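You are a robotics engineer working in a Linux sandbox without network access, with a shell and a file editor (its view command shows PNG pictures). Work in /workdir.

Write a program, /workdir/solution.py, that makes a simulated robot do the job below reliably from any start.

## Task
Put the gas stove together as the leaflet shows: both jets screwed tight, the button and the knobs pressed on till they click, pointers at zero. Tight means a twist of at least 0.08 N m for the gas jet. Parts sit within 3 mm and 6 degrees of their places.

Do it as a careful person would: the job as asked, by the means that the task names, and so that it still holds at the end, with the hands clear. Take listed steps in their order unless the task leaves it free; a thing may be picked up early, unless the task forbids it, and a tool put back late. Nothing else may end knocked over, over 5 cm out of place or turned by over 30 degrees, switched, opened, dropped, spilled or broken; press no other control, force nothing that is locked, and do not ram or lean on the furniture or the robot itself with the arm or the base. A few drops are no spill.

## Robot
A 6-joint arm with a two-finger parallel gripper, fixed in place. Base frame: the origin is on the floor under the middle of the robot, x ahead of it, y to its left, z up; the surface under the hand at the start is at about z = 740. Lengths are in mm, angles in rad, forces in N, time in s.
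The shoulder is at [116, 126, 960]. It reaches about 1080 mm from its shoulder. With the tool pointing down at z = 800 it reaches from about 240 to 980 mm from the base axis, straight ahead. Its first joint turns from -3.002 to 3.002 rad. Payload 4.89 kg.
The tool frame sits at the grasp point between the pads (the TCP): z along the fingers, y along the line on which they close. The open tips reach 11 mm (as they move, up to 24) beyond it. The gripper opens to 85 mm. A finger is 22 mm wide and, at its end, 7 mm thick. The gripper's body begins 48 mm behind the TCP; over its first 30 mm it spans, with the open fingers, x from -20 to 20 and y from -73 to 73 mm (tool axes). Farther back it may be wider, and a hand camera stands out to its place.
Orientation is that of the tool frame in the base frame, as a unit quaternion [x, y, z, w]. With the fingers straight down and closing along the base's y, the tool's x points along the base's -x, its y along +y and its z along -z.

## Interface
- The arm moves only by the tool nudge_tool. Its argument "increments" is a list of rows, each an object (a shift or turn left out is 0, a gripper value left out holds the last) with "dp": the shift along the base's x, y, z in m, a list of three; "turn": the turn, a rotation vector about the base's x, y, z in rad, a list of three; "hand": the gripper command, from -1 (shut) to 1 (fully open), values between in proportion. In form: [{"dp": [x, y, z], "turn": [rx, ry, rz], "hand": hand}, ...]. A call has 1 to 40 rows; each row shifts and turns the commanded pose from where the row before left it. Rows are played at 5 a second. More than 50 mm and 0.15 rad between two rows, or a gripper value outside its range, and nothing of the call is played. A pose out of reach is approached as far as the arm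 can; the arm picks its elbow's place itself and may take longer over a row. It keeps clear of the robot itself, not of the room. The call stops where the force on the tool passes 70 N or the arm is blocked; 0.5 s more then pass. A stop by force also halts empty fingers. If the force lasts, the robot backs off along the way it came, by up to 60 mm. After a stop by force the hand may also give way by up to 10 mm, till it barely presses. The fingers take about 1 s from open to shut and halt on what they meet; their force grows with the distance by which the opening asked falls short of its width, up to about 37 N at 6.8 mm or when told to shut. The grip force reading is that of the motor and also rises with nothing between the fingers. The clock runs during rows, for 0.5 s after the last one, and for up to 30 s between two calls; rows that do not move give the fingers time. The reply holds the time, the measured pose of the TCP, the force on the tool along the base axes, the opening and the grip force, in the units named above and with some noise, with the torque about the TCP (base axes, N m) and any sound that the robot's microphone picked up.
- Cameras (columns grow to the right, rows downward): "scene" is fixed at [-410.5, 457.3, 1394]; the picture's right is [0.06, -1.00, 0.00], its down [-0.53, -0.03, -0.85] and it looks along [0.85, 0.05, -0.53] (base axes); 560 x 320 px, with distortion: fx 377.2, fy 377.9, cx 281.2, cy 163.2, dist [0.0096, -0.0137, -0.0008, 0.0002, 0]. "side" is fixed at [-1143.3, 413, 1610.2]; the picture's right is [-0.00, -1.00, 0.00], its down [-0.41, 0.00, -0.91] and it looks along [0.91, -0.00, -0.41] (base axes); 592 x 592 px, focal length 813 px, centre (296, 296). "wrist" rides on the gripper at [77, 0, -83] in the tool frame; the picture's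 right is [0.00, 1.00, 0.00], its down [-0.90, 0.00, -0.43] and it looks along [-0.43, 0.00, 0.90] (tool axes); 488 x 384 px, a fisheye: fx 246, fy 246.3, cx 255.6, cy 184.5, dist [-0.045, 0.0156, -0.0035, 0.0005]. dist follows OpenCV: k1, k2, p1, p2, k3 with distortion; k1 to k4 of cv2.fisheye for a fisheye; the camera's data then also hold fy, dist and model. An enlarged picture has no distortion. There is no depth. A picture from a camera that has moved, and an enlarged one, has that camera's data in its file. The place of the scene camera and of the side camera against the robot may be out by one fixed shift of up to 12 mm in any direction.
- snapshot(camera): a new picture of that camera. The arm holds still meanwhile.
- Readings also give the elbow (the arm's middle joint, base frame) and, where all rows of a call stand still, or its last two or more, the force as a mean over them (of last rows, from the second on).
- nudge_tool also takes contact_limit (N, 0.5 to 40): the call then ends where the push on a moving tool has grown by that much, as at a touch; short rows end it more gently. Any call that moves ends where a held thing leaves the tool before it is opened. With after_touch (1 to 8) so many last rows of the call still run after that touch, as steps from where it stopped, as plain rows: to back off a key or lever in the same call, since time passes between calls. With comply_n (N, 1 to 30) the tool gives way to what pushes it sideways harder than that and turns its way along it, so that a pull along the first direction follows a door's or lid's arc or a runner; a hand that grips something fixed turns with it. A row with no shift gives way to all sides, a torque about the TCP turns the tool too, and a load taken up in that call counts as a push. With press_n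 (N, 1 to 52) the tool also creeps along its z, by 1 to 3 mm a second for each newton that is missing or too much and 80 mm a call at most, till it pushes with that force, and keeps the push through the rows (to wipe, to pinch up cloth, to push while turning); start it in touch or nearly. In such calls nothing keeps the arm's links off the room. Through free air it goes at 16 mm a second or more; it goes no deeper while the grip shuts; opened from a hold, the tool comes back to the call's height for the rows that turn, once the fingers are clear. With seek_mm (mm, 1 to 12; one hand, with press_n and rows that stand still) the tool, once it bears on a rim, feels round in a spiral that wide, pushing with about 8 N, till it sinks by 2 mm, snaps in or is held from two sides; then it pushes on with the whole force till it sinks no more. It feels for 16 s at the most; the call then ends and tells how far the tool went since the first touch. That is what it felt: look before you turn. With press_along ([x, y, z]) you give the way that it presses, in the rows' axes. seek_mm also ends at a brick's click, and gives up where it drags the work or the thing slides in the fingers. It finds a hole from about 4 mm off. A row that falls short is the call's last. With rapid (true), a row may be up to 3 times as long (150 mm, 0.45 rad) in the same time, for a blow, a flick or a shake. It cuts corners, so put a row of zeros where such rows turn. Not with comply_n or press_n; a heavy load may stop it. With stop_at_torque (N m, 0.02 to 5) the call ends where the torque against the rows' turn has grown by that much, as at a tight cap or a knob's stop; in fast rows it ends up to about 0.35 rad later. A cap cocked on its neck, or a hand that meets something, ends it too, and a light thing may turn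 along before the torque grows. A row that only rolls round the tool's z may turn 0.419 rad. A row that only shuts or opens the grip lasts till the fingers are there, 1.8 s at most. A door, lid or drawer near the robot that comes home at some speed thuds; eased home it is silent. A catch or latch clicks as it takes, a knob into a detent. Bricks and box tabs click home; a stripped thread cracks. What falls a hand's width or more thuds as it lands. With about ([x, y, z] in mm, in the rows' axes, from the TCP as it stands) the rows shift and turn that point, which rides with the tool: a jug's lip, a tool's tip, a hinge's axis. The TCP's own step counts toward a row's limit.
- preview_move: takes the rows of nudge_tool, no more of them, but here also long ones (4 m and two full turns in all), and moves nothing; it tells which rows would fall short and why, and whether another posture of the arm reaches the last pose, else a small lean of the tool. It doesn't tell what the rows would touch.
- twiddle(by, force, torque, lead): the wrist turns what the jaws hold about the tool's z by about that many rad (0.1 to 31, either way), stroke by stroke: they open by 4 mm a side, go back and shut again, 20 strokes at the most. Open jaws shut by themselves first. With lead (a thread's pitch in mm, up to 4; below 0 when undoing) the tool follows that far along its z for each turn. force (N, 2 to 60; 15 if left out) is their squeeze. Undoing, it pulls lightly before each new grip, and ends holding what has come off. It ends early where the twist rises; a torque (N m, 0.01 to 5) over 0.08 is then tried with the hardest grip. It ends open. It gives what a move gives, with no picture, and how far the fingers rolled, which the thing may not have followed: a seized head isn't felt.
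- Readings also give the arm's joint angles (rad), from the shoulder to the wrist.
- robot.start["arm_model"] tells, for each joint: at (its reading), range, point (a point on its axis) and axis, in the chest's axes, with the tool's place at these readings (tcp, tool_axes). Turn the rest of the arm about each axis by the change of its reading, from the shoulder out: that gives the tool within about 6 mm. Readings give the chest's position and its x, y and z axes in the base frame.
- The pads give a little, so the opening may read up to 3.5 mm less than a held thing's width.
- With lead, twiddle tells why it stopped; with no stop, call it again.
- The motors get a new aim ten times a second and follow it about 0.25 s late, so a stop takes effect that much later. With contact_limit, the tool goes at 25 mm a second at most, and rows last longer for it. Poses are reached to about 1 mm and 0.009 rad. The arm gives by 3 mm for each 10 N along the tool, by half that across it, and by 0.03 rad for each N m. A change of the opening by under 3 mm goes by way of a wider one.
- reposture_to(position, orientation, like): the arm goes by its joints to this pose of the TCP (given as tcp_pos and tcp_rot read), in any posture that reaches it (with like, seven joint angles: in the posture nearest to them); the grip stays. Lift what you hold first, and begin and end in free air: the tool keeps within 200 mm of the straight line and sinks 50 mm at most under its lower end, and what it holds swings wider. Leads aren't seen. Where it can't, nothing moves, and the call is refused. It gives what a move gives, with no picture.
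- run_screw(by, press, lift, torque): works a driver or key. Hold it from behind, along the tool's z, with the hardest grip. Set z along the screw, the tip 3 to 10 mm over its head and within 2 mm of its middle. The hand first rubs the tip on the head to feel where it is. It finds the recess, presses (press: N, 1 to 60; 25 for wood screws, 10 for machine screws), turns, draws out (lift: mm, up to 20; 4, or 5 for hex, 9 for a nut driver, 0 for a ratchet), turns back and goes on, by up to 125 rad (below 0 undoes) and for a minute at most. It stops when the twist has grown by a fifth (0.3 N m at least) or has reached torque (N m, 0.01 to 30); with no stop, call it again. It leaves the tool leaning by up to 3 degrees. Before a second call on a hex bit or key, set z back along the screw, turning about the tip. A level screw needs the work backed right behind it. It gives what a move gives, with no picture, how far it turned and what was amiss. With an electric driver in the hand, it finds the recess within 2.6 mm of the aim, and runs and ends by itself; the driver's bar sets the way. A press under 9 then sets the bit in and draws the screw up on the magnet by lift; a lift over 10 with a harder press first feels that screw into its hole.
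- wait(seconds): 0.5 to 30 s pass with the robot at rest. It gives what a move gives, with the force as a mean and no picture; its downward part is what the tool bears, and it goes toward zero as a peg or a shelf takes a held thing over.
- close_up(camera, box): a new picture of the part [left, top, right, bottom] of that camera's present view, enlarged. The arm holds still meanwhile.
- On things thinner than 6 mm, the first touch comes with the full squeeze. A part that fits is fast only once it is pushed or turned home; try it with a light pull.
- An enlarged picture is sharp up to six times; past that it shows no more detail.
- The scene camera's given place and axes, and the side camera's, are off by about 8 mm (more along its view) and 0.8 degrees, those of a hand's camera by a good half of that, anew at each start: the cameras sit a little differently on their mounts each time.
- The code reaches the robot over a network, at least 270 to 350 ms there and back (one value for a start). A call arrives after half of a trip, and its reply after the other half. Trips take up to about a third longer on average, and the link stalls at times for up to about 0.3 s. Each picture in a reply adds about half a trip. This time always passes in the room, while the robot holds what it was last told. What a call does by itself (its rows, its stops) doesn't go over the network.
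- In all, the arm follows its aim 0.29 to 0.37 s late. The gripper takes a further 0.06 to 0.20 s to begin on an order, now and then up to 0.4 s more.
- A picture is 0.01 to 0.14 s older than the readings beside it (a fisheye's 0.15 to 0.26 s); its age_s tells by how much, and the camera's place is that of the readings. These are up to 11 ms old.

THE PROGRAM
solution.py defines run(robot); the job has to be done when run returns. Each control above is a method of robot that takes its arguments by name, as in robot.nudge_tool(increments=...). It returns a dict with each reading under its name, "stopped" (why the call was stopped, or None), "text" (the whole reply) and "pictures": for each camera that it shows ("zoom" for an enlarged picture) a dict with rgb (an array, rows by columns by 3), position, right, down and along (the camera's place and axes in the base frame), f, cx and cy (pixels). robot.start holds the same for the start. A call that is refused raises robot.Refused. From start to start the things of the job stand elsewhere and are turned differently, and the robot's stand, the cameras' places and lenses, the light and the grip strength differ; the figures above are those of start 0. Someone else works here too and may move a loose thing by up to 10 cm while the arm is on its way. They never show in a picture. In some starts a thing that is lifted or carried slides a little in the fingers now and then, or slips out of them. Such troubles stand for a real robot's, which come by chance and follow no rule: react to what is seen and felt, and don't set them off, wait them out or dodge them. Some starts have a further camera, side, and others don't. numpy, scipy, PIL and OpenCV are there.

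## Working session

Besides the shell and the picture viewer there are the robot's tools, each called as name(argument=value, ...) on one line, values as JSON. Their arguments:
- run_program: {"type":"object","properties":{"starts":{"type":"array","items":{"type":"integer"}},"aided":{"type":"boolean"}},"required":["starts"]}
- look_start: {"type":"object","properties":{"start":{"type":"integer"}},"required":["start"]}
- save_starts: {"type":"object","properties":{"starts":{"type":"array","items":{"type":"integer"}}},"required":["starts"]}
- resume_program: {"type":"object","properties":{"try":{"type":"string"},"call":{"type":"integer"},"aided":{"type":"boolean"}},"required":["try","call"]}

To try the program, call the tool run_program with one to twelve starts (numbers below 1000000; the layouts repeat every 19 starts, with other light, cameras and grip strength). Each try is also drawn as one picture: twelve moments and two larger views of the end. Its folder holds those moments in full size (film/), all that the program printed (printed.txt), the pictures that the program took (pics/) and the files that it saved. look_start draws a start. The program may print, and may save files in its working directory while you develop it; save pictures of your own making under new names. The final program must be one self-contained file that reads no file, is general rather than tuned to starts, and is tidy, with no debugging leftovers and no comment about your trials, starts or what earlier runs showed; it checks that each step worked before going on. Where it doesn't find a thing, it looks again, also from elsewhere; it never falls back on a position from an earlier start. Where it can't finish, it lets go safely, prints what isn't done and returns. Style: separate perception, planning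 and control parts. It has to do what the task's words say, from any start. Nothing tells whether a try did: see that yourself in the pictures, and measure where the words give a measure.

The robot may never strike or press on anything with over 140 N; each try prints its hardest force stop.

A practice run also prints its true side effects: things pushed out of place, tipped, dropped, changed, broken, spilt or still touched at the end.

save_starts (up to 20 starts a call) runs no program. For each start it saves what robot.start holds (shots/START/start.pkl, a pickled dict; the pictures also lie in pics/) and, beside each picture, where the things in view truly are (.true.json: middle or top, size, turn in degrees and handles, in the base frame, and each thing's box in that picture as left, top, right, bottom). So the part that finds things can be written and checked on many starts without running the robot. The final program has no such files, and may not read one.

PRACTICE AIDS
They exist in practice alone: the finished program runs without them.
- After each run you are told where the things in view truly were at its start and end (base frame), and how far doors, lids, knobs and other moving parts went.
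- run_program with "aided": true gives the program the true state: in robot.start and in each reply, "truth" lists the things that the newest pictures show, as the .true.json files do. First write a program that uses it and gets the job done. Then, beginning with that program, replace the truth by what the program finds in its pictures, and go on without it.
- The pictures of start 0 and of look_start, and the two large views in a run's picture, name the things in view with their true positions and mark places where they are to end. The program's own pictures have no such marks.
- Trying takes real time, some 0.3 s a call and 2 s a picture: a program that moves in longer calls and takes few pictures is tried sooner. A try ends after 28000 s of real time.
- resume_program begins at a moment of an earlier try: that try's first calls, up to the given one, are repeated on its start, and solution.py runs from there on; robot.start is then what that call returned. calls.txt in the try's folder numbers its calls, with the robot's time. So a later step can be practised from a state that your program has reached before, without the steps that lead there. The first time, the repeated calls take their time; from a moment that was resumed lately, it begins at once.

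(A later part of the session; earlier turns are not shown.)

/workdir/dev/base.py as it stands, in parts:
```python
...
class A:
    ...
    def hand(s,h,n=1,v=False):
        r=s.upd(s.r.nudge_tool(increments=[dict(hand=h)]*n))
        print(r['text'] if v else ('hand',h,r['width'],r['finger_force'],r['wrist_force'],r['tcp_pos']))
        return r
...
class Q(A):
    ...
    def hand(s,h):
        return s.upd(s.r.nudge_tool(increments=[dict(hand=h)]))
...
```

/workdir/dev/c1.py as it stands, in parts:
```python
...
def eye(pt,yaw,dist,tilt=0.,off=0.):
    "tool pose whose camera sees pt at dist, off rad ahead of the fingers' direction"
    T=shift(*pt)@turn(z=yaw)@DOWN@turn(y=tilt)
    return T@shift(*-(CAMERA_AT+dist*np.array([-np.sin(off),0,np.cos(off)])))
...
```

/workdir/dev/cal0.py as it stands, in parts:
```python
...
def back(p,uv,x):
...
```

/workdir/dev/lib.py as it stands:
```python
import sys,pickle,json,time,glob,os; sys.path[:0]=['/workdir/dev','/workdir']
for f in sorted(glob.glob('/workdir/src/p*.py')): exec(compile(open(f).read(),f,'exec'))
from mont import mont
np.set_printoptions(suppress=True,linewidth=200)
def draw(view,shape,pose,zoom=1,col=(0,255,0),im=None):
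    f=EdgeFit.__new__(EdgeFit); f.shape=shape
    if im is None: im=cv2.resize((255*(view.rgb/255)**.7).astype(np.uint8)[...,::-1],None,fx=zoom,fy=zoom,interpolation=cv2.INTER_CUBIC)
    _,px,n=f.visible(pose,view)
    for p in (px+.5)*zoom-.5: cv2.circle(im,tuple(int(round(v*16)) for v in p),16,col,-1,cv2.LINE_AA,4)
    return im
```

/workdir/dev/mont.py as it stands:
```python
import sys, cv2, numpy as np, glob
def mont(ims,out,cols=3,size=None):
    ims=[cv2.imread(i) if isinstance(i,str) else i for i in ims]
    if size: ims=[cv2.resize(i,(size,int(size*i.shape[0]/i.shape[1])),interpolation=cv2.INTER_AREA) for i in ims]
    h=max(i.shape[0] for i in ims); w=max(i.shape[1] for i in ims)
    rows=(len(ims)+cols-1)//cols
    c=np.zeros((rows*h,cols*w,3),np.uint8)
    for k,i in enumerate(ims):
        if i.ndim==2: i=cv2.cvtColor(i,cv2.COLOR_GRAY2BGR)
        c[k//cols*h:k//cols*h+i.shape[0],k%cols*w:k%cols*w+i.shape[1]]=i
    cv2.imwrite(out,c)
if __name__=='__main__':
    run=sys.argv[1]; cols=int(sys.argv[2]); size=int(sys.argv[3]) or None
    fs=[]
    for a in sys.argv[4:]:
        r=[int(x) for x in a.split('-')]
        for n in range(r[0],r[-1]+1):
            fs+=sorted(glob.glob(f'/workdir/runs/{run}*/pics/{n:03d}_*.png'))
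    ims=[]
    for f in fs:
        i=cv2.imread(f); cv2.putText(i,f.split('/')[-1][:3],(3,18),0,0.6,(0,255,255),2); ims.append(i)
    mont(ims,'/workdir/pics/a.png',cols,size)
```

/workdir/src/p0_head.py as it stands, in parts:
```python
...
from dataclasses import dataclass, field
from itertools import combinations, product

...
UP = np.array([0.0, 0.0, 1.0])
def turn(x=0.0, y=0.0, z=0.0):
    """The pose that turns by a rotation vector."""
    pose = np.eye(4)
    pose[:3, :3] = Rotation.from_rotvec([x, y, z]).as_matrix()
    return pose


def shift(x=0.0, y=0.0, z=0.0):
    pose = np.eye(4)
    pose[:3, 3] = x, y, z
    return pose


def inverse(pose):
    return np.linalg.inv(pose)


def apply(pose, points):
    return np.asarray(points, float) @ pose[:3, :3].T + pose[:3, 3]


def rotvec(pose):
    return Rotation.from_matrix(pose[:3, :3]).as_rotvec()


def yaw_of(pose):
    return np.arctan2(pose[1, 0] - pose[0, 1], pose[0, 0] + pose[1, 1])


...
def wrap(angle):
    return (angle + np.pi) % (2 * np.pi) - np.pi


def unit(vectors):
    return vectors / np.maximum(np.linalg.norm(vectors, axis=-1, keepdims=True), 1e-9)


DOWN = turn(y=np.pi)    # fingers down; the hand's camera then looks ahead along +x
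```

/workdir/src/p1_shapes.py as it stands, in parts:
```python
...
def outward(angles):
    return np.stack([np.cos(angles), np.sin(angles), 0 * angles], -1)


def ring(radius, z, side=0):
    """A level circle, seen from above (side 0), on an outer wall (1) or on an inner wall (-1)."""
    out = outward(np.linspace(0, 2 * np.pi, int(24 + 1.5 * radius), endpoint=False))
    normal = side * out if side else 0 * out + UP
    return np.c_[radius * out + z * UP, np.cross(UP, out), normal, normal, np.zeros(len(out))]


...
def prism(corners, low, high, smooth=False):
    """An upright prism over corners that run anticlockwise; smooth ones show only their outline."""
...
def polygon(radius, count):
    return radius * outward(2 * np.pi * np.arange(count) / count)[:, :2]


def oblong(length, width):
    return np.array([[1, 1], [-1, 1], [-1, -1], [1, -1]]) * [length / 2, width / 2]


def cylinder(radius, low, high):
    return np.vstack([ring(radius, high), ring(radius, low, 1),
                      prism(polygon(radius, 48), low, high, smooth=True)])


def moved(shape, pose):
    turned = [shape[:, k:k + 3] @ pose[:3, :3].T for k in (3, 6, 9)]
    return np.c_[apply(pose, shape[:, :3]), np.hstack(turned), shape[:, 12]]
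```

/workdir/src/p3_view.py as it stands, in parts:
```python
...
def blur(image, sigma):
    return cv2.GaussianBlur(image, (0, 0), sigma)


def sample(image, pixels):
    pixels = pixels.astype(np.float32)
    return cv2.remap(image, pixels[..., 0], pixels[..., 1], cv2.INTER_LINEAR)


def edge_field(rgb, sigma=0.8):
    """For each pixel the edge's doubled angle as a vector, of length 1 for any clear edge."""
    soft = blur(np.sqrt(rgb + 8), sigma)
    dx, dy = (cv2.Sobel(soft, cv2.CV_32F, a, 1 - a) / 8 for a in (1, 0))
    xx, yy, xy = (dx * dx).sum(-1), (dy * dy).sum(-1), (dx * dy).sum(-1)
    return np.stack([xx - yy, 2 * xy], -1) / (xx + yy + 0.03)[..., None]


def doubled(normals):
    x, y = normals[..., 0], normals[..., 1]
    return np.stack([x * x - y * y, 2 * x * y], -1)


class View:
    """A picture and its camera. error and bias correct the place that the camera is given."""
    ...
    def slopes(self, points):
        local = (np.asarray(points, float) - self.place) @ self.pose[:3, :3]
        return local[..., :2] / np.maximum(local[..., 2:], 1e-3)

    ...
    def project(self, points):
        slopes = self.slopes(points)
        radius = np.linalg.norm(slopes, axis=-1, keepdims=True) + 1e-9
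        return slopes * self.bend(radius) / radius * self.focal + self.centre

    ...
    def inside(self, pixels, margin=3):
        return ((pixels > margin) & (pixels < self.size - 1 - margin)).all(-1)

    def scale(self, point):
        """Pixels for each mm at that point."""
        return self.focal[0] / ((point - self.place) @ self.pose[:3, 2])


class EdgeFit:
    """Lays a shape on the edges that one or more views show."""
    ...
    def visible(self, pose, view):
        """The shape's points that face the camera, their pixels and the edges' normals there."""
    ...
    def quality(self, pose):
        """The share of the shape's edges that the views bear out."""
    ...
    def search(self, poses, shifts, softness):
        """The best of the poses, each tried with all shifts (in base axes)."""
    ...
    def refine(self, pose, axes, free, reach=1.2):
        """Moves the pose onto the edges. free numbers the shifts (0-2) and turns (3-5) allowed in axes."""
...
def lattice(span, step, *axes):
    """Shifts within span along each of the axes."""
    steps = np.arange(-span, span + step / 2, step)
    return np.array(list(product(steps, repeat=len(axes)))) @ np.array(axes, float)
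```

View /workdir/pics/a.png

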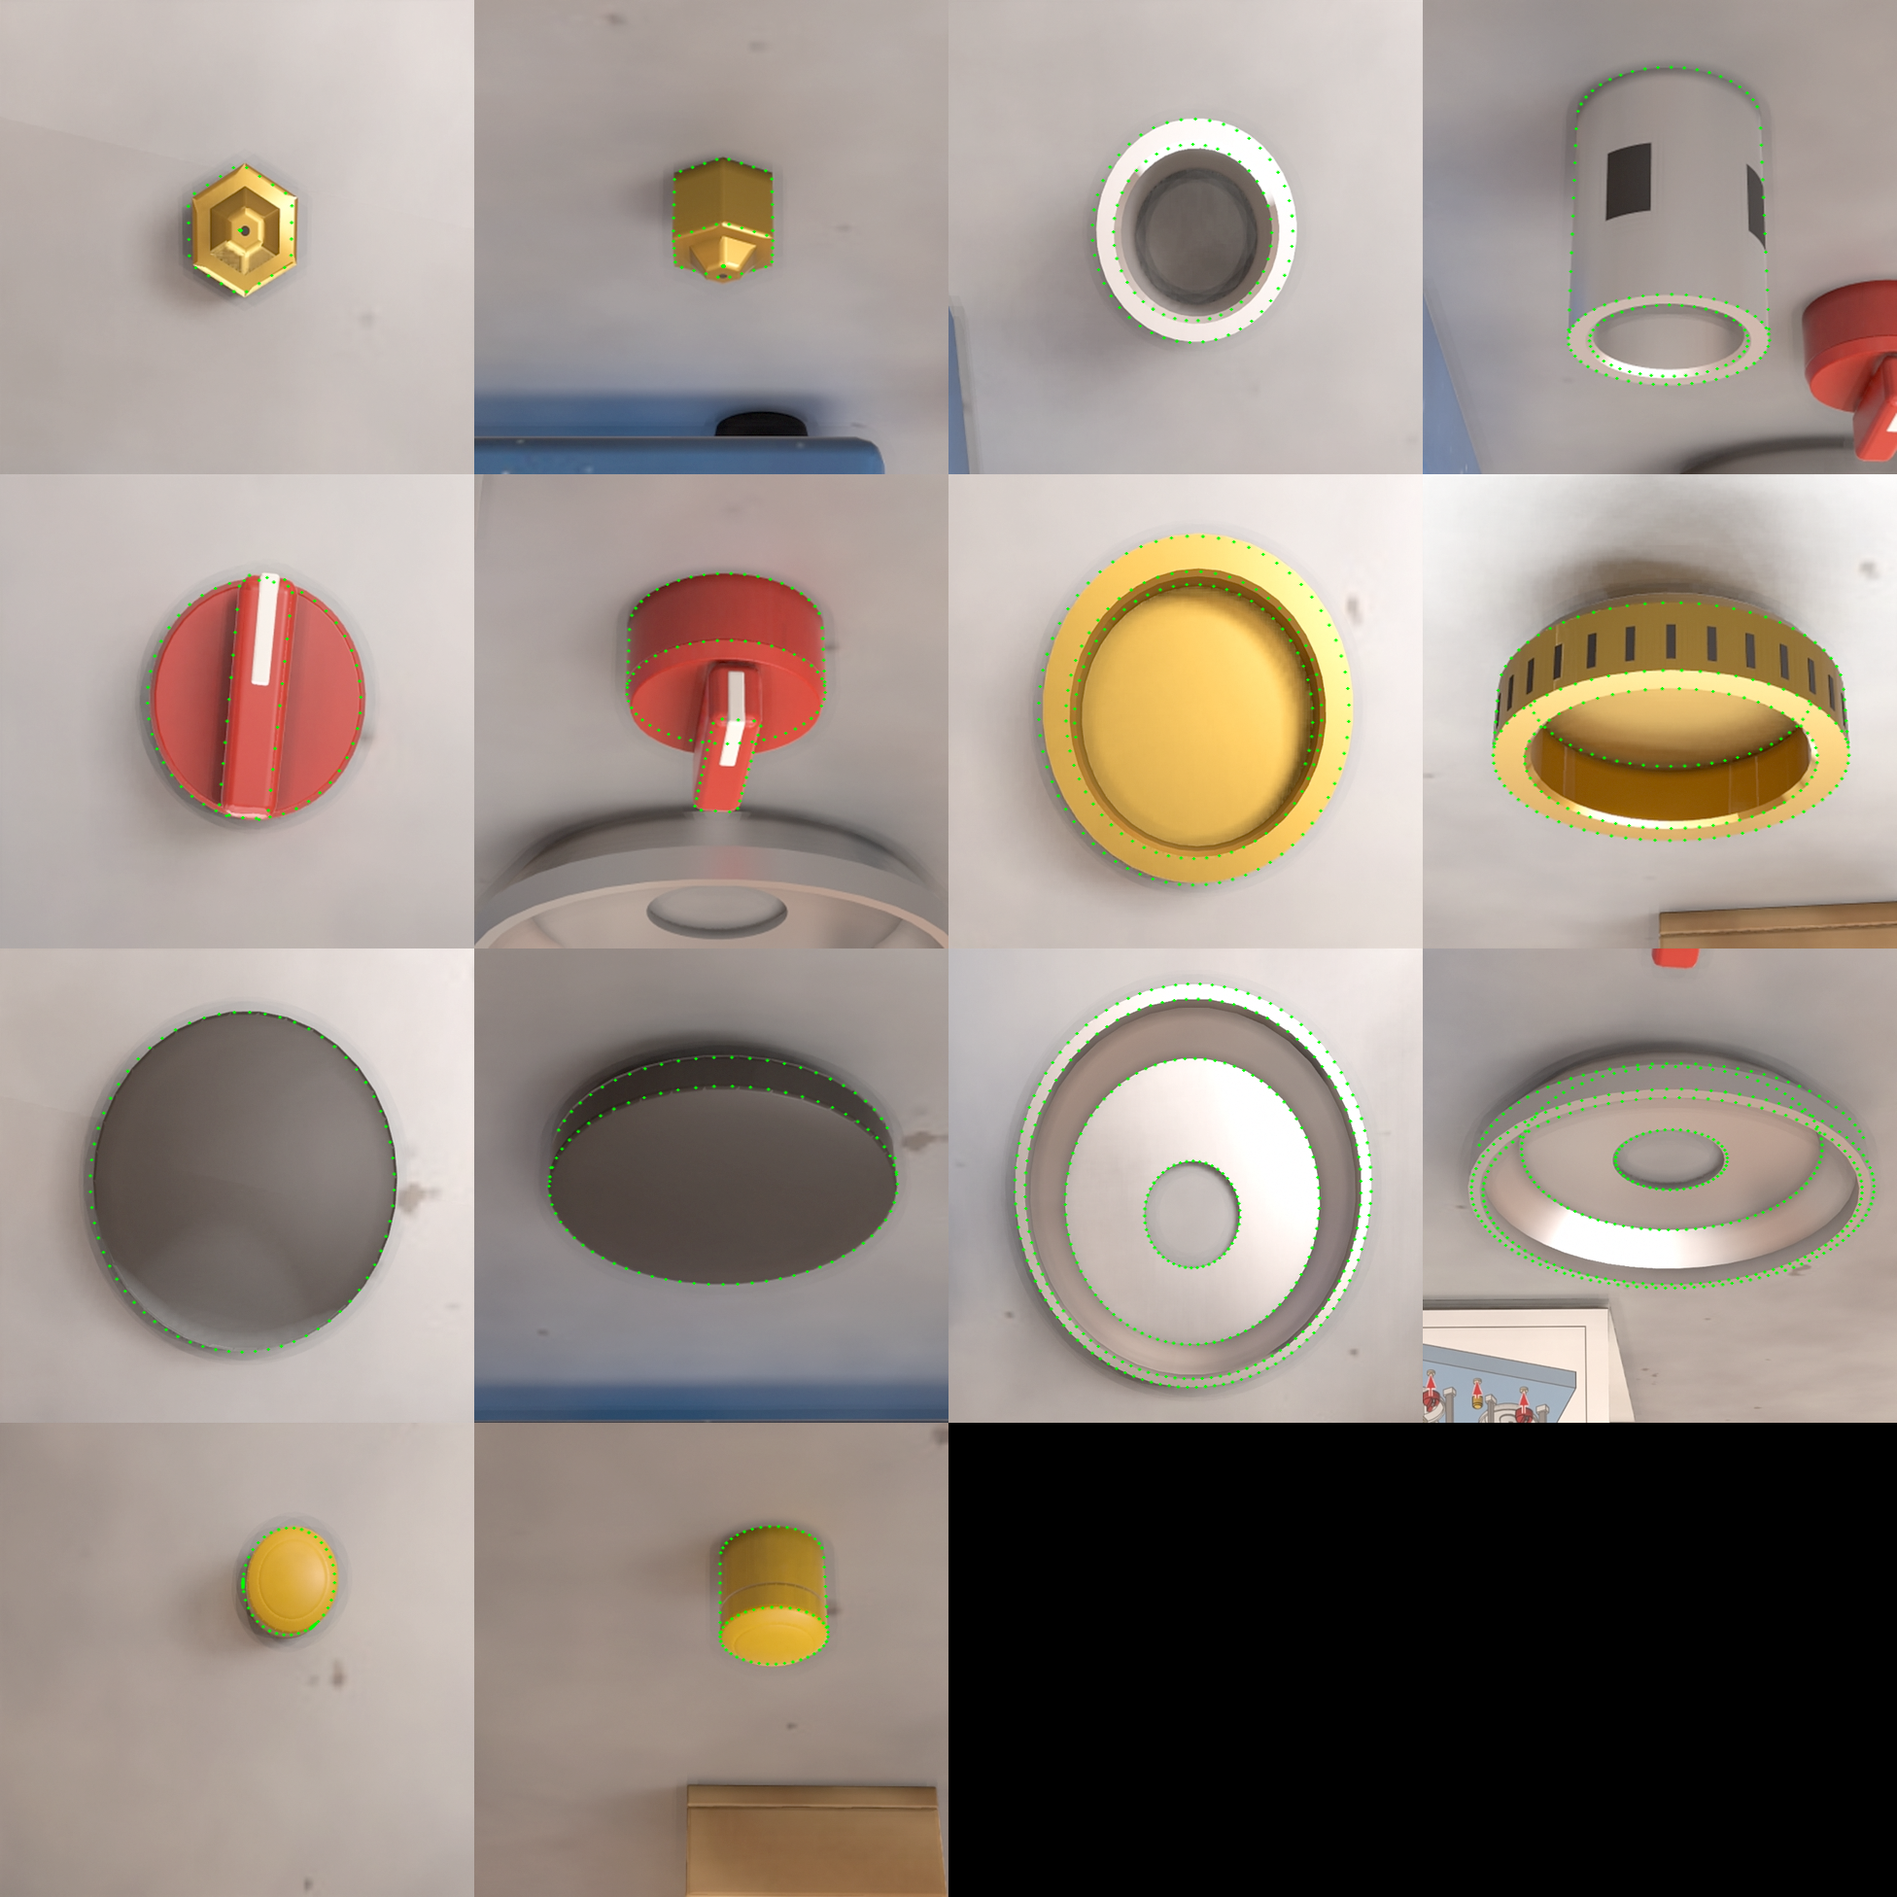

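```bash
cd /workdir; cat > dev/m6.py <<'EOF'
from lib import *
C=pickle.load(open('dev/cal010.pkl','rb'))
def socket(p): return np.vstack([prism(oblong(p[0],p[1]),0,p[2]),prism(oblong(p[3],p[4]),p[2],p[2])])
def boss(p): return np.vstack([cylinder(p[0],0,p[1]),cylinder(p[2],p[1],p[3]),cylinder(p[4],p[3],p[5])])
def spin(p): return np.vstack([cylinder(p[0],0,p[1]),cylinder(p[2],p[1],p[3])])
ps,pb,pp=[18.5,12,12,14,7],[15.8,5,11,17,3,23],[7,4,3,15]
So=[shift(x,0,0)@turn(z=a)@shift(70,0,0) for x in(-90,90) for a in np.radians([45,135,225,315])]
Bo=[shift(x,0,0) for x in(-90,90)]; Sp=[shift(x,-95,0) for x in(-90,0,90)]
for s in (0,4,9,10):
    L=pickle.load(open(f'runs/010_start{s}/log.pkl','rb')); b,x=C[s]; E=shift(*x[:3])@turn(*x[3:6])
    V=[View(r['pictures']['zoom'],E,b) for t,r in L if t=='cal']
    t=json.load(open(f'shots/{s}/pics/000_scene.true.json'))['things'][0]
    S=shift(*t['centre'][:2],x[6])@turn(z=np.radians(t['yaw']))@shift(0,14,0)
    shape=np.vstack([moved(socket(ps),T) for T in So]+[moved(boss(pb),T) for T in Bo])
    F=EdgeFit(shape,V); S=F.search([S@turn(z=a) for a in np.radians([-.5,0,.5])],lattice(3,1,*np.eye(3)[:2]),.6); S=F.refine(S,np.eye(4),(0,1,5)); print(s,round(F.quality(S),2),S[:3,3].round(1))
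    for fn,p,Ts in((socket,ps,So),(boss,pb,Bo),(spin,pp,Sp)):
        F.shape=fn(p); Ts=[F.refine(F.refine(S@T,np.eye(4),(0,1),2),np.eye(4),(0,1)) for T in Ts]; print([(inverse(S)@T)[:2,3].round(1).tolist() for T in Ts])
        if s in(0,9):
          p=np.array(p,float)
          for it in range(2):
           for i in range(len(p)):
            ds=np.arange(-1,1.01,.2)/(1+it); q=[]
            for d in ds:
                p2=p.copy(); p2[i]+=d; F.shape=fn(p2); g=[]
                for v,im in zip(V,F.images):
                  for T in Ts[:3]:
                    _,px,n=F.visible(T,v)
                    if len(px): g+=list(np.linalg.norm(sample(im,(px+n*.7)[None])-sample(im,(px-n*.7)[None]),axis=-1)[0])
                q.append(np.sqrt(g).mean())
            p[i]+=ds[np.argmax(q)]
          print(p.round(1))
from geo import grid as gr
ims=[gr(V[0].rgb.astype(np.uint8),1)]
u,w=np.meshgrid(np.arange(-200,200,.4),np.arange(140,-140,-.4))
im=sample(V[0].rgb,V[0].project(apply(S,np.stack([u,w,0*u],-1)))).astype(np.uint8)[...,::-1].copy()
cv2.imwrite('pics/a.png',gr(im,.4,20,1))
EOF
python3 dev/m6.py
```

```text
0 0.79 [536.2 485.2 786.2]
[[-39.9, 49.9], [-139.4, 49.5], [-139.7, -49.8], [-40.0, -49.9], [139.9, 49.9], [40.0, 49.9], [40.0, -49.9], [139.9, -50.0]]
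[18.5 12.6 11.8 13.2  7.3]
[[-89.9, 0.1], [90.0, -0.1]]
[15.4  3.7  9.8 16.5  2.9 22.7]
[[-90.0, -94.9], [0.0, -94.9], [90.0, -94.9]]
[ 6.9  3.7  2.9 13.9]
4 0.76 [801.8 170.8 786.1]
[[-40.1, 49.9], [-139.7, 49.9], [-139.8, -49.9], [-40.0, -50.0], [139.7, 50.0], [39.9, 49.8], [39.9, -50.0], [139.7, -50.2]]
[[-89.9, 0.1], [90.0, 0.0]]
[[-90.1, -95.0], [-0.0, -94.9], [89.9, -94.9]]
9 0.78 [599.3 -79.2 785.9]
[[-40.0, 50.0], [-139.7, 50.0], [-139.7, -49.6], [-40.0, -49.8], [139.6, 50.0], [39.8, 50.0], [39.9, -49.7], [139.8, -49.9]]
[18.5 12.5 11.9 13.3  7.3]
[[-89.9, 0.1], [89.9, 0.1]]
[14.6  4.5 10.8 16.3  2.8 22.9]
[[-90.0, -94.7], [-0.1, -94.7], [89.8, -94.8]]
[ 6.9  3.6  2.9 14.1]
10 0.77 [641.5  29.6 786.3]
[[-40.0, 50.1], [-140.0, 49.9], [-140.0, -50.0], [-40.1, -49.9], [140.1, 50.0], [40.0, 50.1], [39.9, -49.9], [140.0, -49.9]]
[[-90.0, 0.1], [90.1, 0.1]]
[[-90.1, -94.9], [-0.0, -94.9], [90.0, -94.9]]
```

View /workdir/pics/a.png

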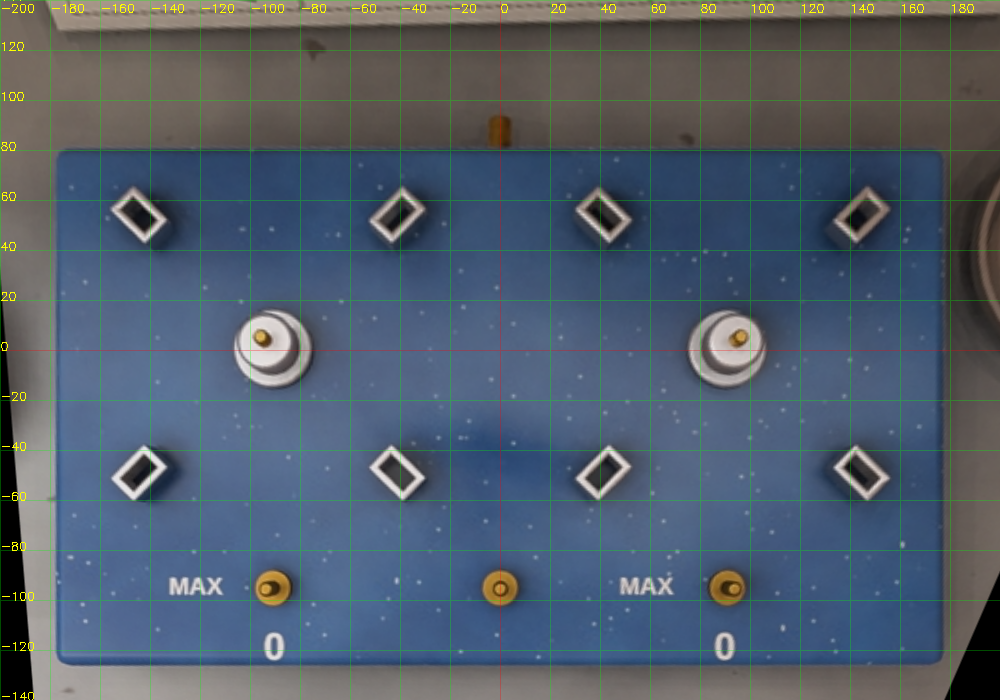

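```bash
cd /workdir; cat runs/00[678]_start0/printed.txt | grep -E "^(seek|press|twiddle|touch|jet)" | sed -E 's/joints allow[^|]*\|?//' | cut -c1-420 | awk '{k=$0; gsub(/[-0-9.]+/,"",k); if(!(k in s)){s[k]=1; print}}' | head -30
```

```text
touch [274.3, 308.5, 750.9] [0.8, 0.5, 1.9] [0.02, 0.03, -0.02] 85.3 stopped in row 13: the force on the tool changed by as much as was asked; the commanded pose now lies on the row's line, as far along as the tool got 37.3
touch [147.0, 642.8, 771.0] [0.4, -0.2, -0.1] [0.01, 0.0, 0.03] 76.0 None 111.4
touch t 39.0 [512.3, 512.5, 828.5] F [-1.4, 0.6, 0.3] T [-0.01, 0.06, 0.0] w 6.2 35.5 stopped in row 15: the force on the tool changed by as much as was asked; the commanded pose now lies on the row's line, as far along as the tool got
seek t 45.8 [510.4, 513.9, 825.4] F [-1.4, -1.3, 1.0] T [0.08, 0.06, 0.11] w 6.2 35.5 mean force: [-2.43, 0.15, 4.33]|the tool went since the first touch: [-1.1, 0.9, 0.3]|stopped in row 3: it sank and bears again, or is held from two sides; the commanded pose is now the measured one
jet grip t 110.2 [287.9, 454.7, 766.9] F [-0.2, -0.4, -0.6] T [-0.02, 0.0, 0.01] w 18.1 36.6 mean force: [0.01, -0.06, 0.43]
twiddle t 156.3 [474.5, 551.3, 845.7] F [-0.5, 0.1, 0.1] T [-0.02, 0.02, 0.02] w 0.0 26.9 mean force: [0.27, -0.04, 1.39]|fingers rolled: 5.76|strokes: 3|stopped: the grip shut on nothing
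press t 194.1 [598.0, 419.6, 833.4] F [-1.2, -2.2, 0.4] T [0.0, -0.01, -0.04] w 17.5 36.4 mean force: [-0.99, -1.95, 1.07]
twiddle t 259.6 [598.8, 420.0, 830.2] F [0.0, -0.4, 0.2] T [-0.01, -0.01, 0.02] w 26.1 0.1 mean force: [0.1, -0.19, 0.07]|fingers rolled: 18.675|strokes: 7
twiddle t 281.6 [598.7, 420.1, 830.5] F [-0.3, -1.0, -0.9] T [-0.01, -0.04, 0.0] w 26.1 0.2 mean force: [0.1, -0.14, -0.09]|fingers rolled: 0.0|strokes: 2|stopped: the twist at the wrist rose to the torque asked for
jet top t 246.9 [476.0, 552.6, 838.3] F [-0.5, 0.6, 0.2] T [0.02, -0.03, -0.02] w 0.1 29.4 
seek t 386.7 [473.7, 552.7, 854.6] F [3.8, -11.3, 5.1] T [-0.49, -0.06, -0.03] w 56.1 34.2 mean force: [-0.48, -0.82, 3.7]|the tool went since the first touch: [-2.4, 0.8, -0.2]
seek t 807.0 [404.9, 485.1, 830.2] F [0.4, 1.0, 0.4] T [0.02, -0.08, 0.0] w 7.9 37.1 mean force: [-0.23, 0.16, 6.2]|the tool went since the first touch: [-2.1, -1.6, -11.4]|heard: snap|stopped in row 3: it sank and bears again, or is held from two sides; the commanded pose is now the measured one
```

```bash
cd /workdir; cat > src/p2_kit.py <<'EOF'


@dataclass(eq=False)
class Kind:
    """A sort of part. Its frame lies in the middle of its underside as it stands upright."""
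    name: str
    shape: np.ndarray
    radius: float
    height: float
    face: tuple             # how it shows from above: height, inner radius, colour
    width: float            # what the fingers shut on
    tips: float             # height of the fingertips in the grip
    seat: float             # height of its underside over the stove's top once it is home
    lead: float             # how much higher it stands if it has missed its place
    floor: float = 3.0      # lowest height for the corner of a leaning finger
    grips: tuple = tuple((np.pi * k / 12, 0, 0) for k in range(24))     # yaw, shift along, across
    stances: int = 24       # how many yaws will do on the stove
    half_length: float = 0.0


def crown(name, radius):
    shape = np.vstack([cylinder(radius, 12, 24), ring(radius - 5.1, 24), ring(radius - 5.3, 11.6, -1)])
    return Kind(name, shape, radius, 24, (24, radius - 5, "yellow"), 2 * radius, 12.5, 37, 8)


def cap(name, radius):
    shape = cylinder(radius - 0.1, 6.5, 12.3)
    return Kind(name, shape, radius, 14, (12, 0, "dark"), 2 * radius, 6.8, 55, 6)


def bar(name, offsets):
    beam = moved(prism(oblong(17, 6), -62, 62, smooth=True), shift(z=86.5) @ turn(y=np.pi / 2))
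    legs = [moved(prism(oblong(12, 6), 28, 76, smooth=True), shift(x)) for x in (-70.7, 70.7)]
    grips = tuple((yaw, along, 0) for yaw in (0, np.pi) for along in offsets)
    return Kind(name, np.vstack([beam, *legs]), 3, 95, None, 6, 81, 0, 17,
                grips=grips, stances=2, half_length=74)


DISH = Kind("drip dish",
            np.vstack([ring(54.9, 19), ring(51.8, 19), ring(43, 3), ring(16.2, 3), ring(54.9, 12, 1)]),
            55, 19, (18, 43, "grey"), 6, 13, 0, 17, floor=13,
            grips=tuple((np.pi * k / 12, 0, side) for k in range(24) for side in (-52.7, 52.7)))
JET = Kind("gas jet",
           np.vstack([prism(polygon(9, 6), 0, 11.8), prism(polygon(5.7, 6), 12, 12), ring(0.8, 16)[::3]]),
           9, 16, (12, 0, "yellow"), 17, 3, 17, 7, grips=tuple((np.pi * k / 3, 0, 0) for k in range(6)))
TUBE = Kind("mixer tube", np.vstack([cylinder(15, 0, 40), ring(11.8, 40)]),
            15, 40, (40, 11.8, "grey"), 30, 20, 5, 28)
KNOB = Kind("knob", np.vstack([cylinder(15.8, 0, 12.6), prism(oblong(7.4, 30), 25.6, 25.6)]),
            16, 26, (12, 0, "red"), 8, 16, 4, 12, floor=15.5,
            grips=((np.pi / 2, 0, 0), (-np.pi / 2, 0, 0)), stances=1)
BUTTON = Kind("button", cylinder(9.5, 0, 17), 9.5, 19, (18, 0, "yellow"), 19, 5, 4, 12)
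LARGE_CROWN, SMALL_CROWN = crown("large flame crown", 29), crown("small flame crown", 22)
LARGE_CAP, SMALL_CAP = cap("large burner cap", 29), cap("small burner cap", 22)
LOWER_BAR, UPPER_BAR = bar("lower pan bar", (0, -20, 20, -40, 40)), bar("upper pan bar", (-20, 20, -40, 40))
BARS = LOWER_BAR, UPPER_BAR
LOOKALIKE = {JET: BUTTON, BUTTON: JET, LOWER_BAR: UPPER_BAR, UPPER_BAR: LOWER_BAR}
BAR_IN_RACK = 6             # height of a racked bar's feet over the table
BLADE = 8                   # how far a knob's pointer lies from its middle, towards -y

# The stove's frame lies on its top between the burners; the zero marks are towards -y.
STOVE_HEIGHT = 46
STOVE_MIDDLE, STOVE_HALF = shift(y=-22.5), np.array([178, 103.5])
LEFT, RIGHT = shift(-90), shift(90)
SPINDLES = [shift(x, -95) for x in (0, -90, 90)]
SOCKETS = [burner @ turn(z=np.pi * k / 4) @ shift(70.7) for burner in (LEFT, RIGHT) for k in (1, 3, 5, 7)]
STOVE_SHAPE = np.vstack(
    [moved(np.vstack([prism(oblong(18.6, 12.6), 0, 11.9), prism(oblong(13.3, 7.3), 12, 12)]), at)
     for at in SOCKETS]
    + [moved(np.vstack([ring(15.4, 4), ring(10.6, 16.5)]), at) for at in (LEFT, RIGHT)]
    + [moved(ring(6.9, 3.7), at) for at in SPINDLES])

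# The leaflet's steps in their order. A knob with no turn in the stove's frame points at zero.
STEPS = [(DISH, LEFT), (DISH, RIGHT), (JET, LEFT), (JET, RIGHT), (TUBE, LEFT), (TUBE, RIGHT),
         (LARGE_CROWN, LEFT), (SMALL_CROWN, RIGHT), (LARGE_CAP, LEFT), (SMALL_CAP, RIGHT),
         (LOWER_BAR, LEFT @ turn(z=np.pi / 4)), (LOWER_BAR, RIGHT @ turn(z=np.pi / 4)),
         (UPPER_BAR, LEFT @ turn(z=-np.pi / 4)), (UPPER_BAR, RIGHT @ turn(z=-np.pi / 4)),
         (BUTTON, SPINDLES[0]), (KNOB, SPINDLES[1]), (KNOB, SPINDLES[2])]


@dataclass(eq=False)
class Part:
    kind: Kind
    pose: np.ndarray
    sure: bool = False      # told from its lookalike at close range
EOF
cat > src/p4_find.py <<'EOF'


def ramp(values, low, high):
    return np.clip((values - low) / (high - low), 0, 1)


def colour(rgb, name):
    """How well each pixel has that colour, from 0 to 1."""
    red, green, blue = rgb[..., 0], rgb[..., 1], rgb[..., 2]
    if name == "blue":
        return ramp((blue - red) / (blue + 5), 0.25, 0.45)
    if name == "red":
        return ramp((red - np.maximum(green, blue)) / (red + 10), 0.3, 0.45)
    if name == "yellow":
        return ramp((np.minimum(red, 1.3 * green) - blue) / (red + 10), 0.2, 0.45)
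    return 1 - ramp(np.ptp(rgb, axis=-1) / (rgb.max(-1) + 10), 0.2, 0.4)


def correlate(image, kernel):
    return cv2.filter2D(image, -1, kernel.astype(np.float32), borderType=cv2.BORDER_CONSTANT)


class Plan:
    """A level grid of 2 * half mm round a frame, onto which views are laid as seen from above."""

    def __init__(self, frame, half, step):
        self.frame, self.step = frame, step
        self.count = 8 * np.ceil(np.array(half) / (4 * step)).astype(int)

    def local(self, columns, rows):
        return (np.stack([columns, rows], -1) - (self.count - 1) / 2) * self.step

    def point(self, columns, rows, height=0.0):
        flat = self.local(columns, rows)
        return apply(self.frame, np.concatenate([flat, 0 * flat[..., :1] + height], -1))

    def points(self):
        return self.point(*np.meshgrid(*map(np.arange, self.count)))

    def offsets(self, span):
        """The x and y of a kernel's cells."""
        cells = int(span / self.step)
        return np.stack(np.meshgrid(*[np.arange(-cells, cells + 1) * self.step] * 2), -1)

    def lay(self, view, height=0.0):
        """The view's colours at that height, and how well it shows each cell."""
        points = self.point(*np.meshgrid(*[np.arange(1.5, n, 4) for n in self.count]), height)
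        pixels = view.project(points)
        across, down = np.moveaxis(view.slopes(points), -1, 0)
        past_fingers = (down < 0.12) | ((abs(across) < 0.25) & (down < 0.5))
        towards = view.place - points
        weight = (view.inside(pixels, 8) & past_fingers & (np.hypot(across, down) < 1.4)) \
            * (view.focal[0] * towards[..., 2] / (towards ** 2).sum(-1)) ** 2
        size = tuple(map(int, self.count))
        return sample(view.rgb, cv2.resize(pixels, size)), cv2.resize(weight.astype(np.float32), size)

    def merge(self, views, height=0.0):
        """The mean colours and edge field of the views at that height."""
        total, weights = 0, 1e-3
        for view in views:
            rgb, weight = self.lay(view, height)
            total = total + np.dstack([rgb, edge_field(rgb, 0.6)]) * weight[..., None]
            weights = weights + weight
        total /= weights[..., None]
        return total[..., :3].copy(), total[..., 3:].copy()

    def best_oblong(self, image, half, flank, yaws):
        """For each cell, how well the image shows an oblong there and nothing beside it, and its yaw."""
        offsets = self.offsets(np.hypot(*half) + flank)
        best, best_yaw = np.full(image.shape, -1.0), np.zeros(image.shape)
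        for yaw in yaws:
            beyond = (abs(offsets @ turn(z=yaw)[:2, :2]) - half).max(-1)
            within, beside = beyond < 0, (beyond > flank / 4) & (beyond < flank)
            marks = correlate(image, within / within.sum() - 0.6 * beside / beside.sum())
            best_yaw[marks > best] = yaw
            best = np.maximum(best, marks)
        return best, best_yaw

    def peaks(self, marks, spacing, count):
        """The best cells of a map, each with its mark, place and index."""
        marks, found = marks.astype(np.float32), []
        for _ in range(count):
            row, column = np.unravel_index(marks.argmax(), marks.shape)
            found.append((marks[row, column], self.point(column, row), (row, column)))
            cv2.circle(marks, (int(column), int(row)), int(spacing / self.step), -9, -1)
        return found


# ---------------------------------------------------------------- the stove and the camera's mount

def spot_stove(view, plan):
    """The mark and rough pose of the blue top's middle; its front and back are not told apart."""
    points = plan.points()
    pixels = view.project(points)
    blue = colour(sample(view.rgb, pixels), "blue") * view.inside(pixels)
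    marks, yaws = plan.best_oblong(blue, STOVE_HALF, 30, np.radians(np.arange(0, 180, 3)))
    mark, place, cell = plan.peaks(marks, 1, 1)[0]
    return mark, shift(*place) @ turn(z=yaw_of(plan.frame) + yaws[cell])


def find_specks(view, frame):
    """Where the view shows the enamel's white specks on the level of that frame."""
    plan = Plan(frame, (200, 130), 0.5)
    rgb, weight = plan.lay(view)
    soft = blur(rgb, 2)
    enamel = ((soft[..., 2] - soft[..., 0] > 0.18 * soft[..., 2] + 3) & (weight > 0)).astype(np.uint8)
    enamel = cv2.erode(cv2.morphologyEx(enamel, cv2.MORPH_CLOSE, np.ones((7, 7))), np.ones((13, 13)),
                       borderValue=0) > 0
    if not enamel.any():
        return np.zeros((0, 3))
    light = rgb[..., 0] + rgb[..., 1]
    spot = blur(light, 1.1) - blur(light, 2.8)
    least = max(4, 7.5 * np.median(abs(spot[enamel])))
    y, x = np.nonzero((spot == cv2.dilate(spot, np.ones((7, 7)))) & (spot > least) & enamel)
    top = 4 * spot[y, x] + 1e-6
    left, right, above, below = spot[y, x - 1], spot[y, x + 1], spot[y - 1, x], spot[y + 1, x]
    return plan.point(x + (right - left) / (top - 2 * left - 2 * right),
                      y + (below - above) / (top - 2 * above - 2 * below))


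def pair_up(first, second, reach, tolerance):
    """Indices of the points that agree on the likeliest shift between two sets."""
    shifts = (first[:, None, :2] - second[None, :, :2]).reshape(-1, 2)
    shifts = shifts[np.hypot(*shifts.T) < reach]
    if len(shifts) == 0:
        return np.zeros((2, 0), int)
    votes = cKDTree(shifts).query_ball_point(shifts, tolerance, return_length=True)
    gaps, partners = cKDTree(second[:, :2]).query(first[:, :2] - shifts[votes.argmax()])
    return np.array([np.nonzero(gaps < tolerance)[0], partners[gaps < tolerance]])


def fit_mount(pictures, tools):
    """The camera's stated pose on the hand, and by how much its stated places differ from the readings."""
    cameras = [View(picture).pose for picture in pictures]
    rows = np.vstack([np.c_[tool[:3, :3], np.eye(3)] for tool in tools] + [np.eye(6)[3:] * 0.05])
    gaps = np.hstack([camera[:3, 3] - tool[:3, 3] for camera, tool in zip(cameras, tools)] + [np.zeros(3)])
    solution = np.linalg.lstsq(rows, gaps, rcond=None)[0]
    mount = shift(*solution[:3])
    turns = [tool[:3, :3].T @ camera[:3, :3] for camera, tool in zip(cameras, tools)]
    mount[:3, :3] = Rotation.from_matrix(turns).mean().as_matrix()
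    return mount, solution[3:]


def calibrate(views, frame):
    """The error of the camera's mount that makes all views agree on the specks.

    Gives that error, the specks' places and how far the views still disagree (None if too few agree).
    """
    rays = [apply(inverse(view.pose), find_specks(view, frame)) for view in views]

    def land(guess):
        cameras = [view.pose @ shift(*guess[:3]) @ turn(*guess[3:6]) for view in views]
        turned = [ray @ camera[:3, :3].T for ray, camera in zip(rays, cameras)]
        return [camera[:3, 3] + ray * (guess[6] - camera[2, 3]) / ray[:, 2:]
                for ray, camera in zip(turned, cameras)]

    def match(guess, reach, tolerance):
        specks = land(guess)
        found = [(a, b, *pair_up(specks[a], specks[b], reach, tolerance))
                 for a, b in combinations(range(len(views)), 2)]
        return [pairs for pairs in found if len(pairs[2]) > 15]

    def misfit(guess, matches):
        specks = land(guess)
        return np.vstack([specks[a][i] - specks[b][j] for a, b, i, j in matches])[:, :2].ravel()

    guesses = [np.r_[0, 0, depth, 0, 0, 0, frame[2, 3]] for depth in (0, -12, 12, -24, 24)]
    guess = max(guesses, key=lambda guess: sum(len(pairs[2]) for pairs in match(guess, 25, 1.2)))
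    for reach, tolerance in ((25, 1.2), (6, 0.9), (2, 0.7)):
        matches = match(guess, reach, tolerance)
        if len(matches) < len(views):
            return None
        guess = least_squares(misfit, guess, args=(matches,), loss="soft_l1", f_scale=0.3, x_scale="jac").x
    specks = np.vstack(land(guess))
    groups = cKDTree(specks).query_ball_point(specks, 0.8)
    specks = np.array([specks[group].mean(0) for k, group in enumerate(groups) if k == min(group)])
    return shift(*guess[:3]) @ turn(*guess[3:6]), specks, misfit(guess, matches).std()


def fit_stove(views, middle):
    """The bare stove's exact pose from the rough pose of its middle, and the fit's quality."""
    fit = EdgeFit(STOVE_SHAPE, views[:1])
    poses = [middle @ turn(z=half + yaw) @ inverse(STOVE_MIDDLE)
             for half in (0, np.pi) for yaw in np.radians(np.arange(-5, 5.1, 1))]
    pose = fit.search(poses, lattice(24, 1.5, *np.eye(3)[:2]), 1.0)
    fit = EdgeFit(STOVE_SHAPE, views)
    pose = fit.refine(fit.refine(pose, np.eye(4), (0, 1, 5), 2.5), np.eye(4), (0, 1, 5))
    return pose, fit.quality(pose)


def follow_stove(view, stove, specks):
    """The stove's present pose by its specks (known in its frame), or None if the view doesn't tell."""
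    seen = apply(inverse(stove), find_specks(view, stove @ STOVE_MIDDLE))
    if len(seen) < 8:
        return None
    if np.mean(cKDTree(specks).query(seen)[0] < 1) > 0.5:
        return stove
    tries = [pair_up(apply(turn(z=yaw), seen[:60]), specks, 120, 1) for yaw in np.radians(np.arange(-20, 20))]
    i, j = max(tries, key=lambda pairs: pairs.shape[1])
    if len(i) < 16:
        return None
    change = least_squares(lambda c: (apply(shift(*c[:2]) @ turn(z=c[2]), specks[j]) - seen[i]).ravel(),
                           np.zeros(3), loss="soft_l1").x
    return stove @ shift(*change[:2]) @ turn(z=change[2])


# ---------------------------------------------------------------- the table and what stands on it

def find_leaflet(views, table):
    """The leaflet's frame (on its foot line, y towards its back), half width and run per rise, or None."""
    sift = cv2.SIFT_create(700)
    marks = []
    for view in views:
        keys, codes = sift.detectAndCompute(cv2.cvtColor(view.picture["rgb"], cv2.COLOR_RGB2GRAY), None)
        if len(keys) > 5:
            marks.append((view.place, view.rays(np.array([key.pt for key in keys])), codes))
    cloud = [np.zeros((0, 3))]
    for (a, rays_a, codes_a), (b, rays_b, codes_b) in combinations(marks, 2):
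        pairs = [(best.queryIdx, best.trainIdx) for best, second in cv2.BFMatcher().knnMatch(codes_a, codes_b, 2)
                 if best.distance < 0.8 * second.distance]
        if pairs and np.linalg.norm(b - a) > 100:
            first, second = rays_a[[i for i, _ in pairs]], rays_b[[j for _, j in pairs]]
            normal = np.cross(first, second)
            depth = (np.cross(b - a, second) * normal).sum(1) / ((normal ** 2).sum(1) + 1e-9)
            meet = (abs(unit(normal) @ (b - a)) < 4) & (depth > 200) & (depth < 900)
            cloud.append((a + first * depth[:, None])[meet])
    cloud = apply(inverse(table), np.vstack(cloud))
    cloud = cloud[(cloud[:, 2] > 15) & (cloud[:, 2] < 330) & (np.hypot(*cloud[:, :2].T) < 480)]
    if len(cloud) < 30:
        return None
    best = np.zeros(len(cloud), bool)
    for a, b, c in cloud[np.random.default_rng(0).integers(len(cloud), size=(3000, 3))]:
        normal = unit(np.cross(b - a, c - a))
        near = abs((cloud - a) @ normal) < 4
        if 0.15 < abs(normal[2]) < 0.75 and near.sum() > best.sum():
            best = near
    if best.sum() < 25:
        return None
    sheet = cloud[best]
    middle = sheet.mean(0)
    normal = np.linalg.svd(sheet - middle, full_matrices=False)[2][2]
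    normal *= np.sign(normal[2])
    run = normal[2] / np.hypot(*normal[:2])
    frame = shift(*middle[:2]) @ turn(z=np.arctan2(normal[0], -normal[1])) @ shift(y=-run * middle[2])
    low, high = np.percentile(apply(inverse(frame), sheet)[:, 0], (1, 99))
    return table @ frame @ shift((low + high) / 2), (high - low) / 2 + 25, run


def find_rims(views, table):
    """The table's left, right and near edge, each as outward normal and its distance from the origin."""
    plan = Plan(table, (720, 720), 3)
    field = plan.merge(views)[1]
    cells = plan.local(*np.meshgrid(*map(np.arange, plan.count)))

    def strongest(yaw):
        normal = outward(np.array(yaw))[:2]
        out, beside = cells @ normal, cells @ [-normal[1], normal[0]]
        band = (out > 230) & (out < 700) & (abs(beside) < 270)
        marks = np.bincount((out[band] / 3).astype(int), field[band] @ doubled(normal)) / 180
        return marks.max(), yaw, 3 * marks.argmax() + 1.5

    sides = np.pi * np.array([0.5, 1, 1.5])
    rims = max(([strongest(yaw + side) for side in sides] for yaw in np.radians(np.arange(-35, 35, 0.7))),
               key=lambda rims: sum(rim[0] for rim in rims))
    normals = [table[:3, :3] @ outward(np.array(yaw)) for _, yaw, _ in rims]
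    return [(normal, normal @ table[:3, 3] + (distance if mark > 0.2 else 700))
            for normal, (mark, _, distance) in zip(normals, rims)]


def round_marks(plan, kind, rgb, field):
    """For each cell, how much the top of a round part of that kind seems to lie there."""
    _, inner, name = kind.face
    offsets = plan.offsets(kind.radius + 12)
    radius = np.linalg.norm(offsets, axis=-1)
    rims = sum(np.exp(-(radius - r) ** 2 / 2) / r for r in (kind.radius - 0.3, inner) if r)
    kernel = doubled(unit(offsets)) * (rims / rims.sum())[..., None]
    marks = sum(correlate(field[..., k].copy(), kernel[..., k]) for k in range(2))
    top = (radius < kind.radius - 1) & (radius >= inner)
    around = (radius > kind.radius + 6) & (radius < kind.radius + 12)
    top, around = top / top.sum(), around / around.sum()
    if name == "dark":
        darker = ramp(correlate(np.log(rgb.mean(-1) + 5), around - top), 0.05, 0.45)
        return marks + 0.6 * darker * correlate(colour(rgb, "grey"), top)
    return marks + 0.6 * correlate(colour(rgb, name), top if name == "grey" else top - around)


def notch_on_top(views, pose):
    """Above 0 if the views show a gap in the upper edge of the bar at that pose, below 0 if in the lower."""
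    total = 0.0
    for view in views:
        x, y, z = unit(apply(inverse(pose), view.place) - 86.5 * UP)
        spots = [[(along + k, 0, height) for k in (-1, 0, 1)] for height in (92.5, 80.5) for along in (0, -11, 11)]
        pixels = view.project(apply(pose, spots))
        if view.inside(pixels).all() and abs(y) > max(0.25, 1.3 * abs(x)):
            light = np.log(sample(view.rgb, pixels).mean((1, 2)) + 5).reshape(2, 3)
            gaps = light[:, 0] - light[:, 1:].mean(1)
            total += (gaps[0] - gaps[1]) * view.scale(pose[:3, 3]) ** 2
    return total


def fit_standing(kind, views, guess, span, turns=None):
    """The pose of a part that stands upright near the guess, and the fit's quality."""
    if turns is None:
        turns = np.arange(-4, 5) if kind in BARS else {JET: range(0, 60, 5), KNOB: range(0, 180, 5)}.get(kind, [0])
    fit = EdgeFit(kind.shape, views)
    pose = fit.search([guess @ turn(z=yaw) for yaw in np.radians(turns)], lattice(span, 0.8, *np.eye(3)[:2]), 0.4)
    pose = fit.refine(pose, np.eye(4), (0, 1, 5) if len(turns) > 1 else (0, 1))
    if kind is KNOB:
        ends = [[(0, side * (BLADE + k), 26) for k in range(-3, 4)] for side in (-1, 1)]
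        white = sum(sample(view.rgb, view.project(apply(pose, ends)))[..., 1].mean(1) for view in views)
        pose = pose @ turn(z=np.pi * (white[1] > white[0]))
    return pose, fit.quality(pose)


def best_views(views, point, count):
    """The views that show that point largest and clear of the fingers."""
    showing = [view for view in views if view.inside(view.project(point), 12) and view.slopes(point)[1] < 0.12]
    return sorted(showing, key=lambda view: np.linalg.norm(view.place - point) / view.focal[0])[:count]


def find_parts(views, table, is_free, wanted):
    """The loose parts that stand on the table. wanted lists their kinds; is_free tells where they may be."""
    plan = Plan(table @ shift(-50), (430, 700), 1.5)
    points = plan.points()
    free = is_free(points)
    rgb = plan.merge(views)[0]
    grey = np.median(rgb[free & (rgb.sum(-1) > 0)], axis=0)
    balance = grey.mean() / grey
    found = []
    for height in sorted({kind.face[0] for kind in wanted if kind.face}):
        rgb, field = plan.merge(views, height)
        for kind in {kind for kind in wanted if kind.face and kind.face[0] == height}:
            marks = round_marks(plan, kind, rgb * balance, field) * free
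            found += [(mark, Part(kind, shift(*place))) for mark, place, _ in plan.peaks(marks, 15, 5) if mark > 0.75]
    if any(kind in BARS for kind in wanted):
        black = 1 - ramp(plan.merge(views, BAR_IN_RACK + 90)[0].mean(-1) / grey.mean(), 0.35, 0.7)
        wood = cv2.blur(colour(plan.merge(views, 25)[0] * balance, "yellow"), (35, 35))
        marks, yaws = plan.best_oblong(black, np.array([74, 3.5]), 16, np.radians(np.arange(0, 180, 3)))
        for mark, place, cell in plan.peaks(marks * (wood > 0.2) * free, 25, 10):
            guess = shift(*place + BAR_IN_RACK * UP) @ turn(z=yaw_of(table) + yaws[cell])
            near = best_views(views, place + 90 * UP, 4)
            pose, quality = fit_standing(LOWER_BAR, near, guess, 10)
            if mark > 0.2 and quality > 0.35:
                found.append((1.5 + quality, Part(BARS[int(notch_on_top(near, pose) < 0)], pose)))
    parts, left = [], list(wanted)
    for _, part in sorted(found, key=lambda entry: -entry[0]):
        kind = part.kind if part.kind in left else LOOKALIKE.get(part.kind)
        apart = [np.linalg.norm((part.pose - other.pose)[:2, 3]) - max(other.kind.radius, part.kind.radius)
                 for other in parts]
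        if kind in left and min(apart, default=99) > 12:
            left.remove(kind)
            parts.append(Part(kind, part.pose))
    return parts


def fit_held(kind, view, tool, expected):
    """The pose of the part in the fingers, given the pose expected there, and the fit's quality."""
    fit = EdgeFit(kind.shape, [view])
    expected = tool @ expected
    grip = tool @ shift(z=18)
    if kind is DISH:
        swings = [turn(roll, pitch) for roll in np.arange(-0.4, 0.41, 0.04) for pitch in np.arange(-0.2, 0.21, 0.05)]
        pose = fit.search([grip @ swing @ inverse(grip) @ expected for swing in swings],
                          lattice(4, 1, tool[:3, 0], tool[:3, 2]), 0.8)
        pose = fit.refine(fit.refine(pose, tool, range(5), 2.5), tool, range(5))
        return inverse(tool) @ pose, fit.quality(pose)
    still = fit.refine(expected, tool, (0, 1))
    slid = fit.search([grip @ turn(y=pitch) @ inverse(grip) @ still for pitch in np.arange(-0.4, 0.41, 0.04)],
                      lattice(9, 0.6, tool[:3, 0], tool[:3, 2]), 0.3)
    slid = fit.refine(slid, tool, (0, 1, 2, 4))
    pose = slid if fit.quality(slid) > fit.quality(still) + 0.08 else still
    return inverse(tool) @ pose, fit.quality(pose)


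def fit_seated(kind, view, home):
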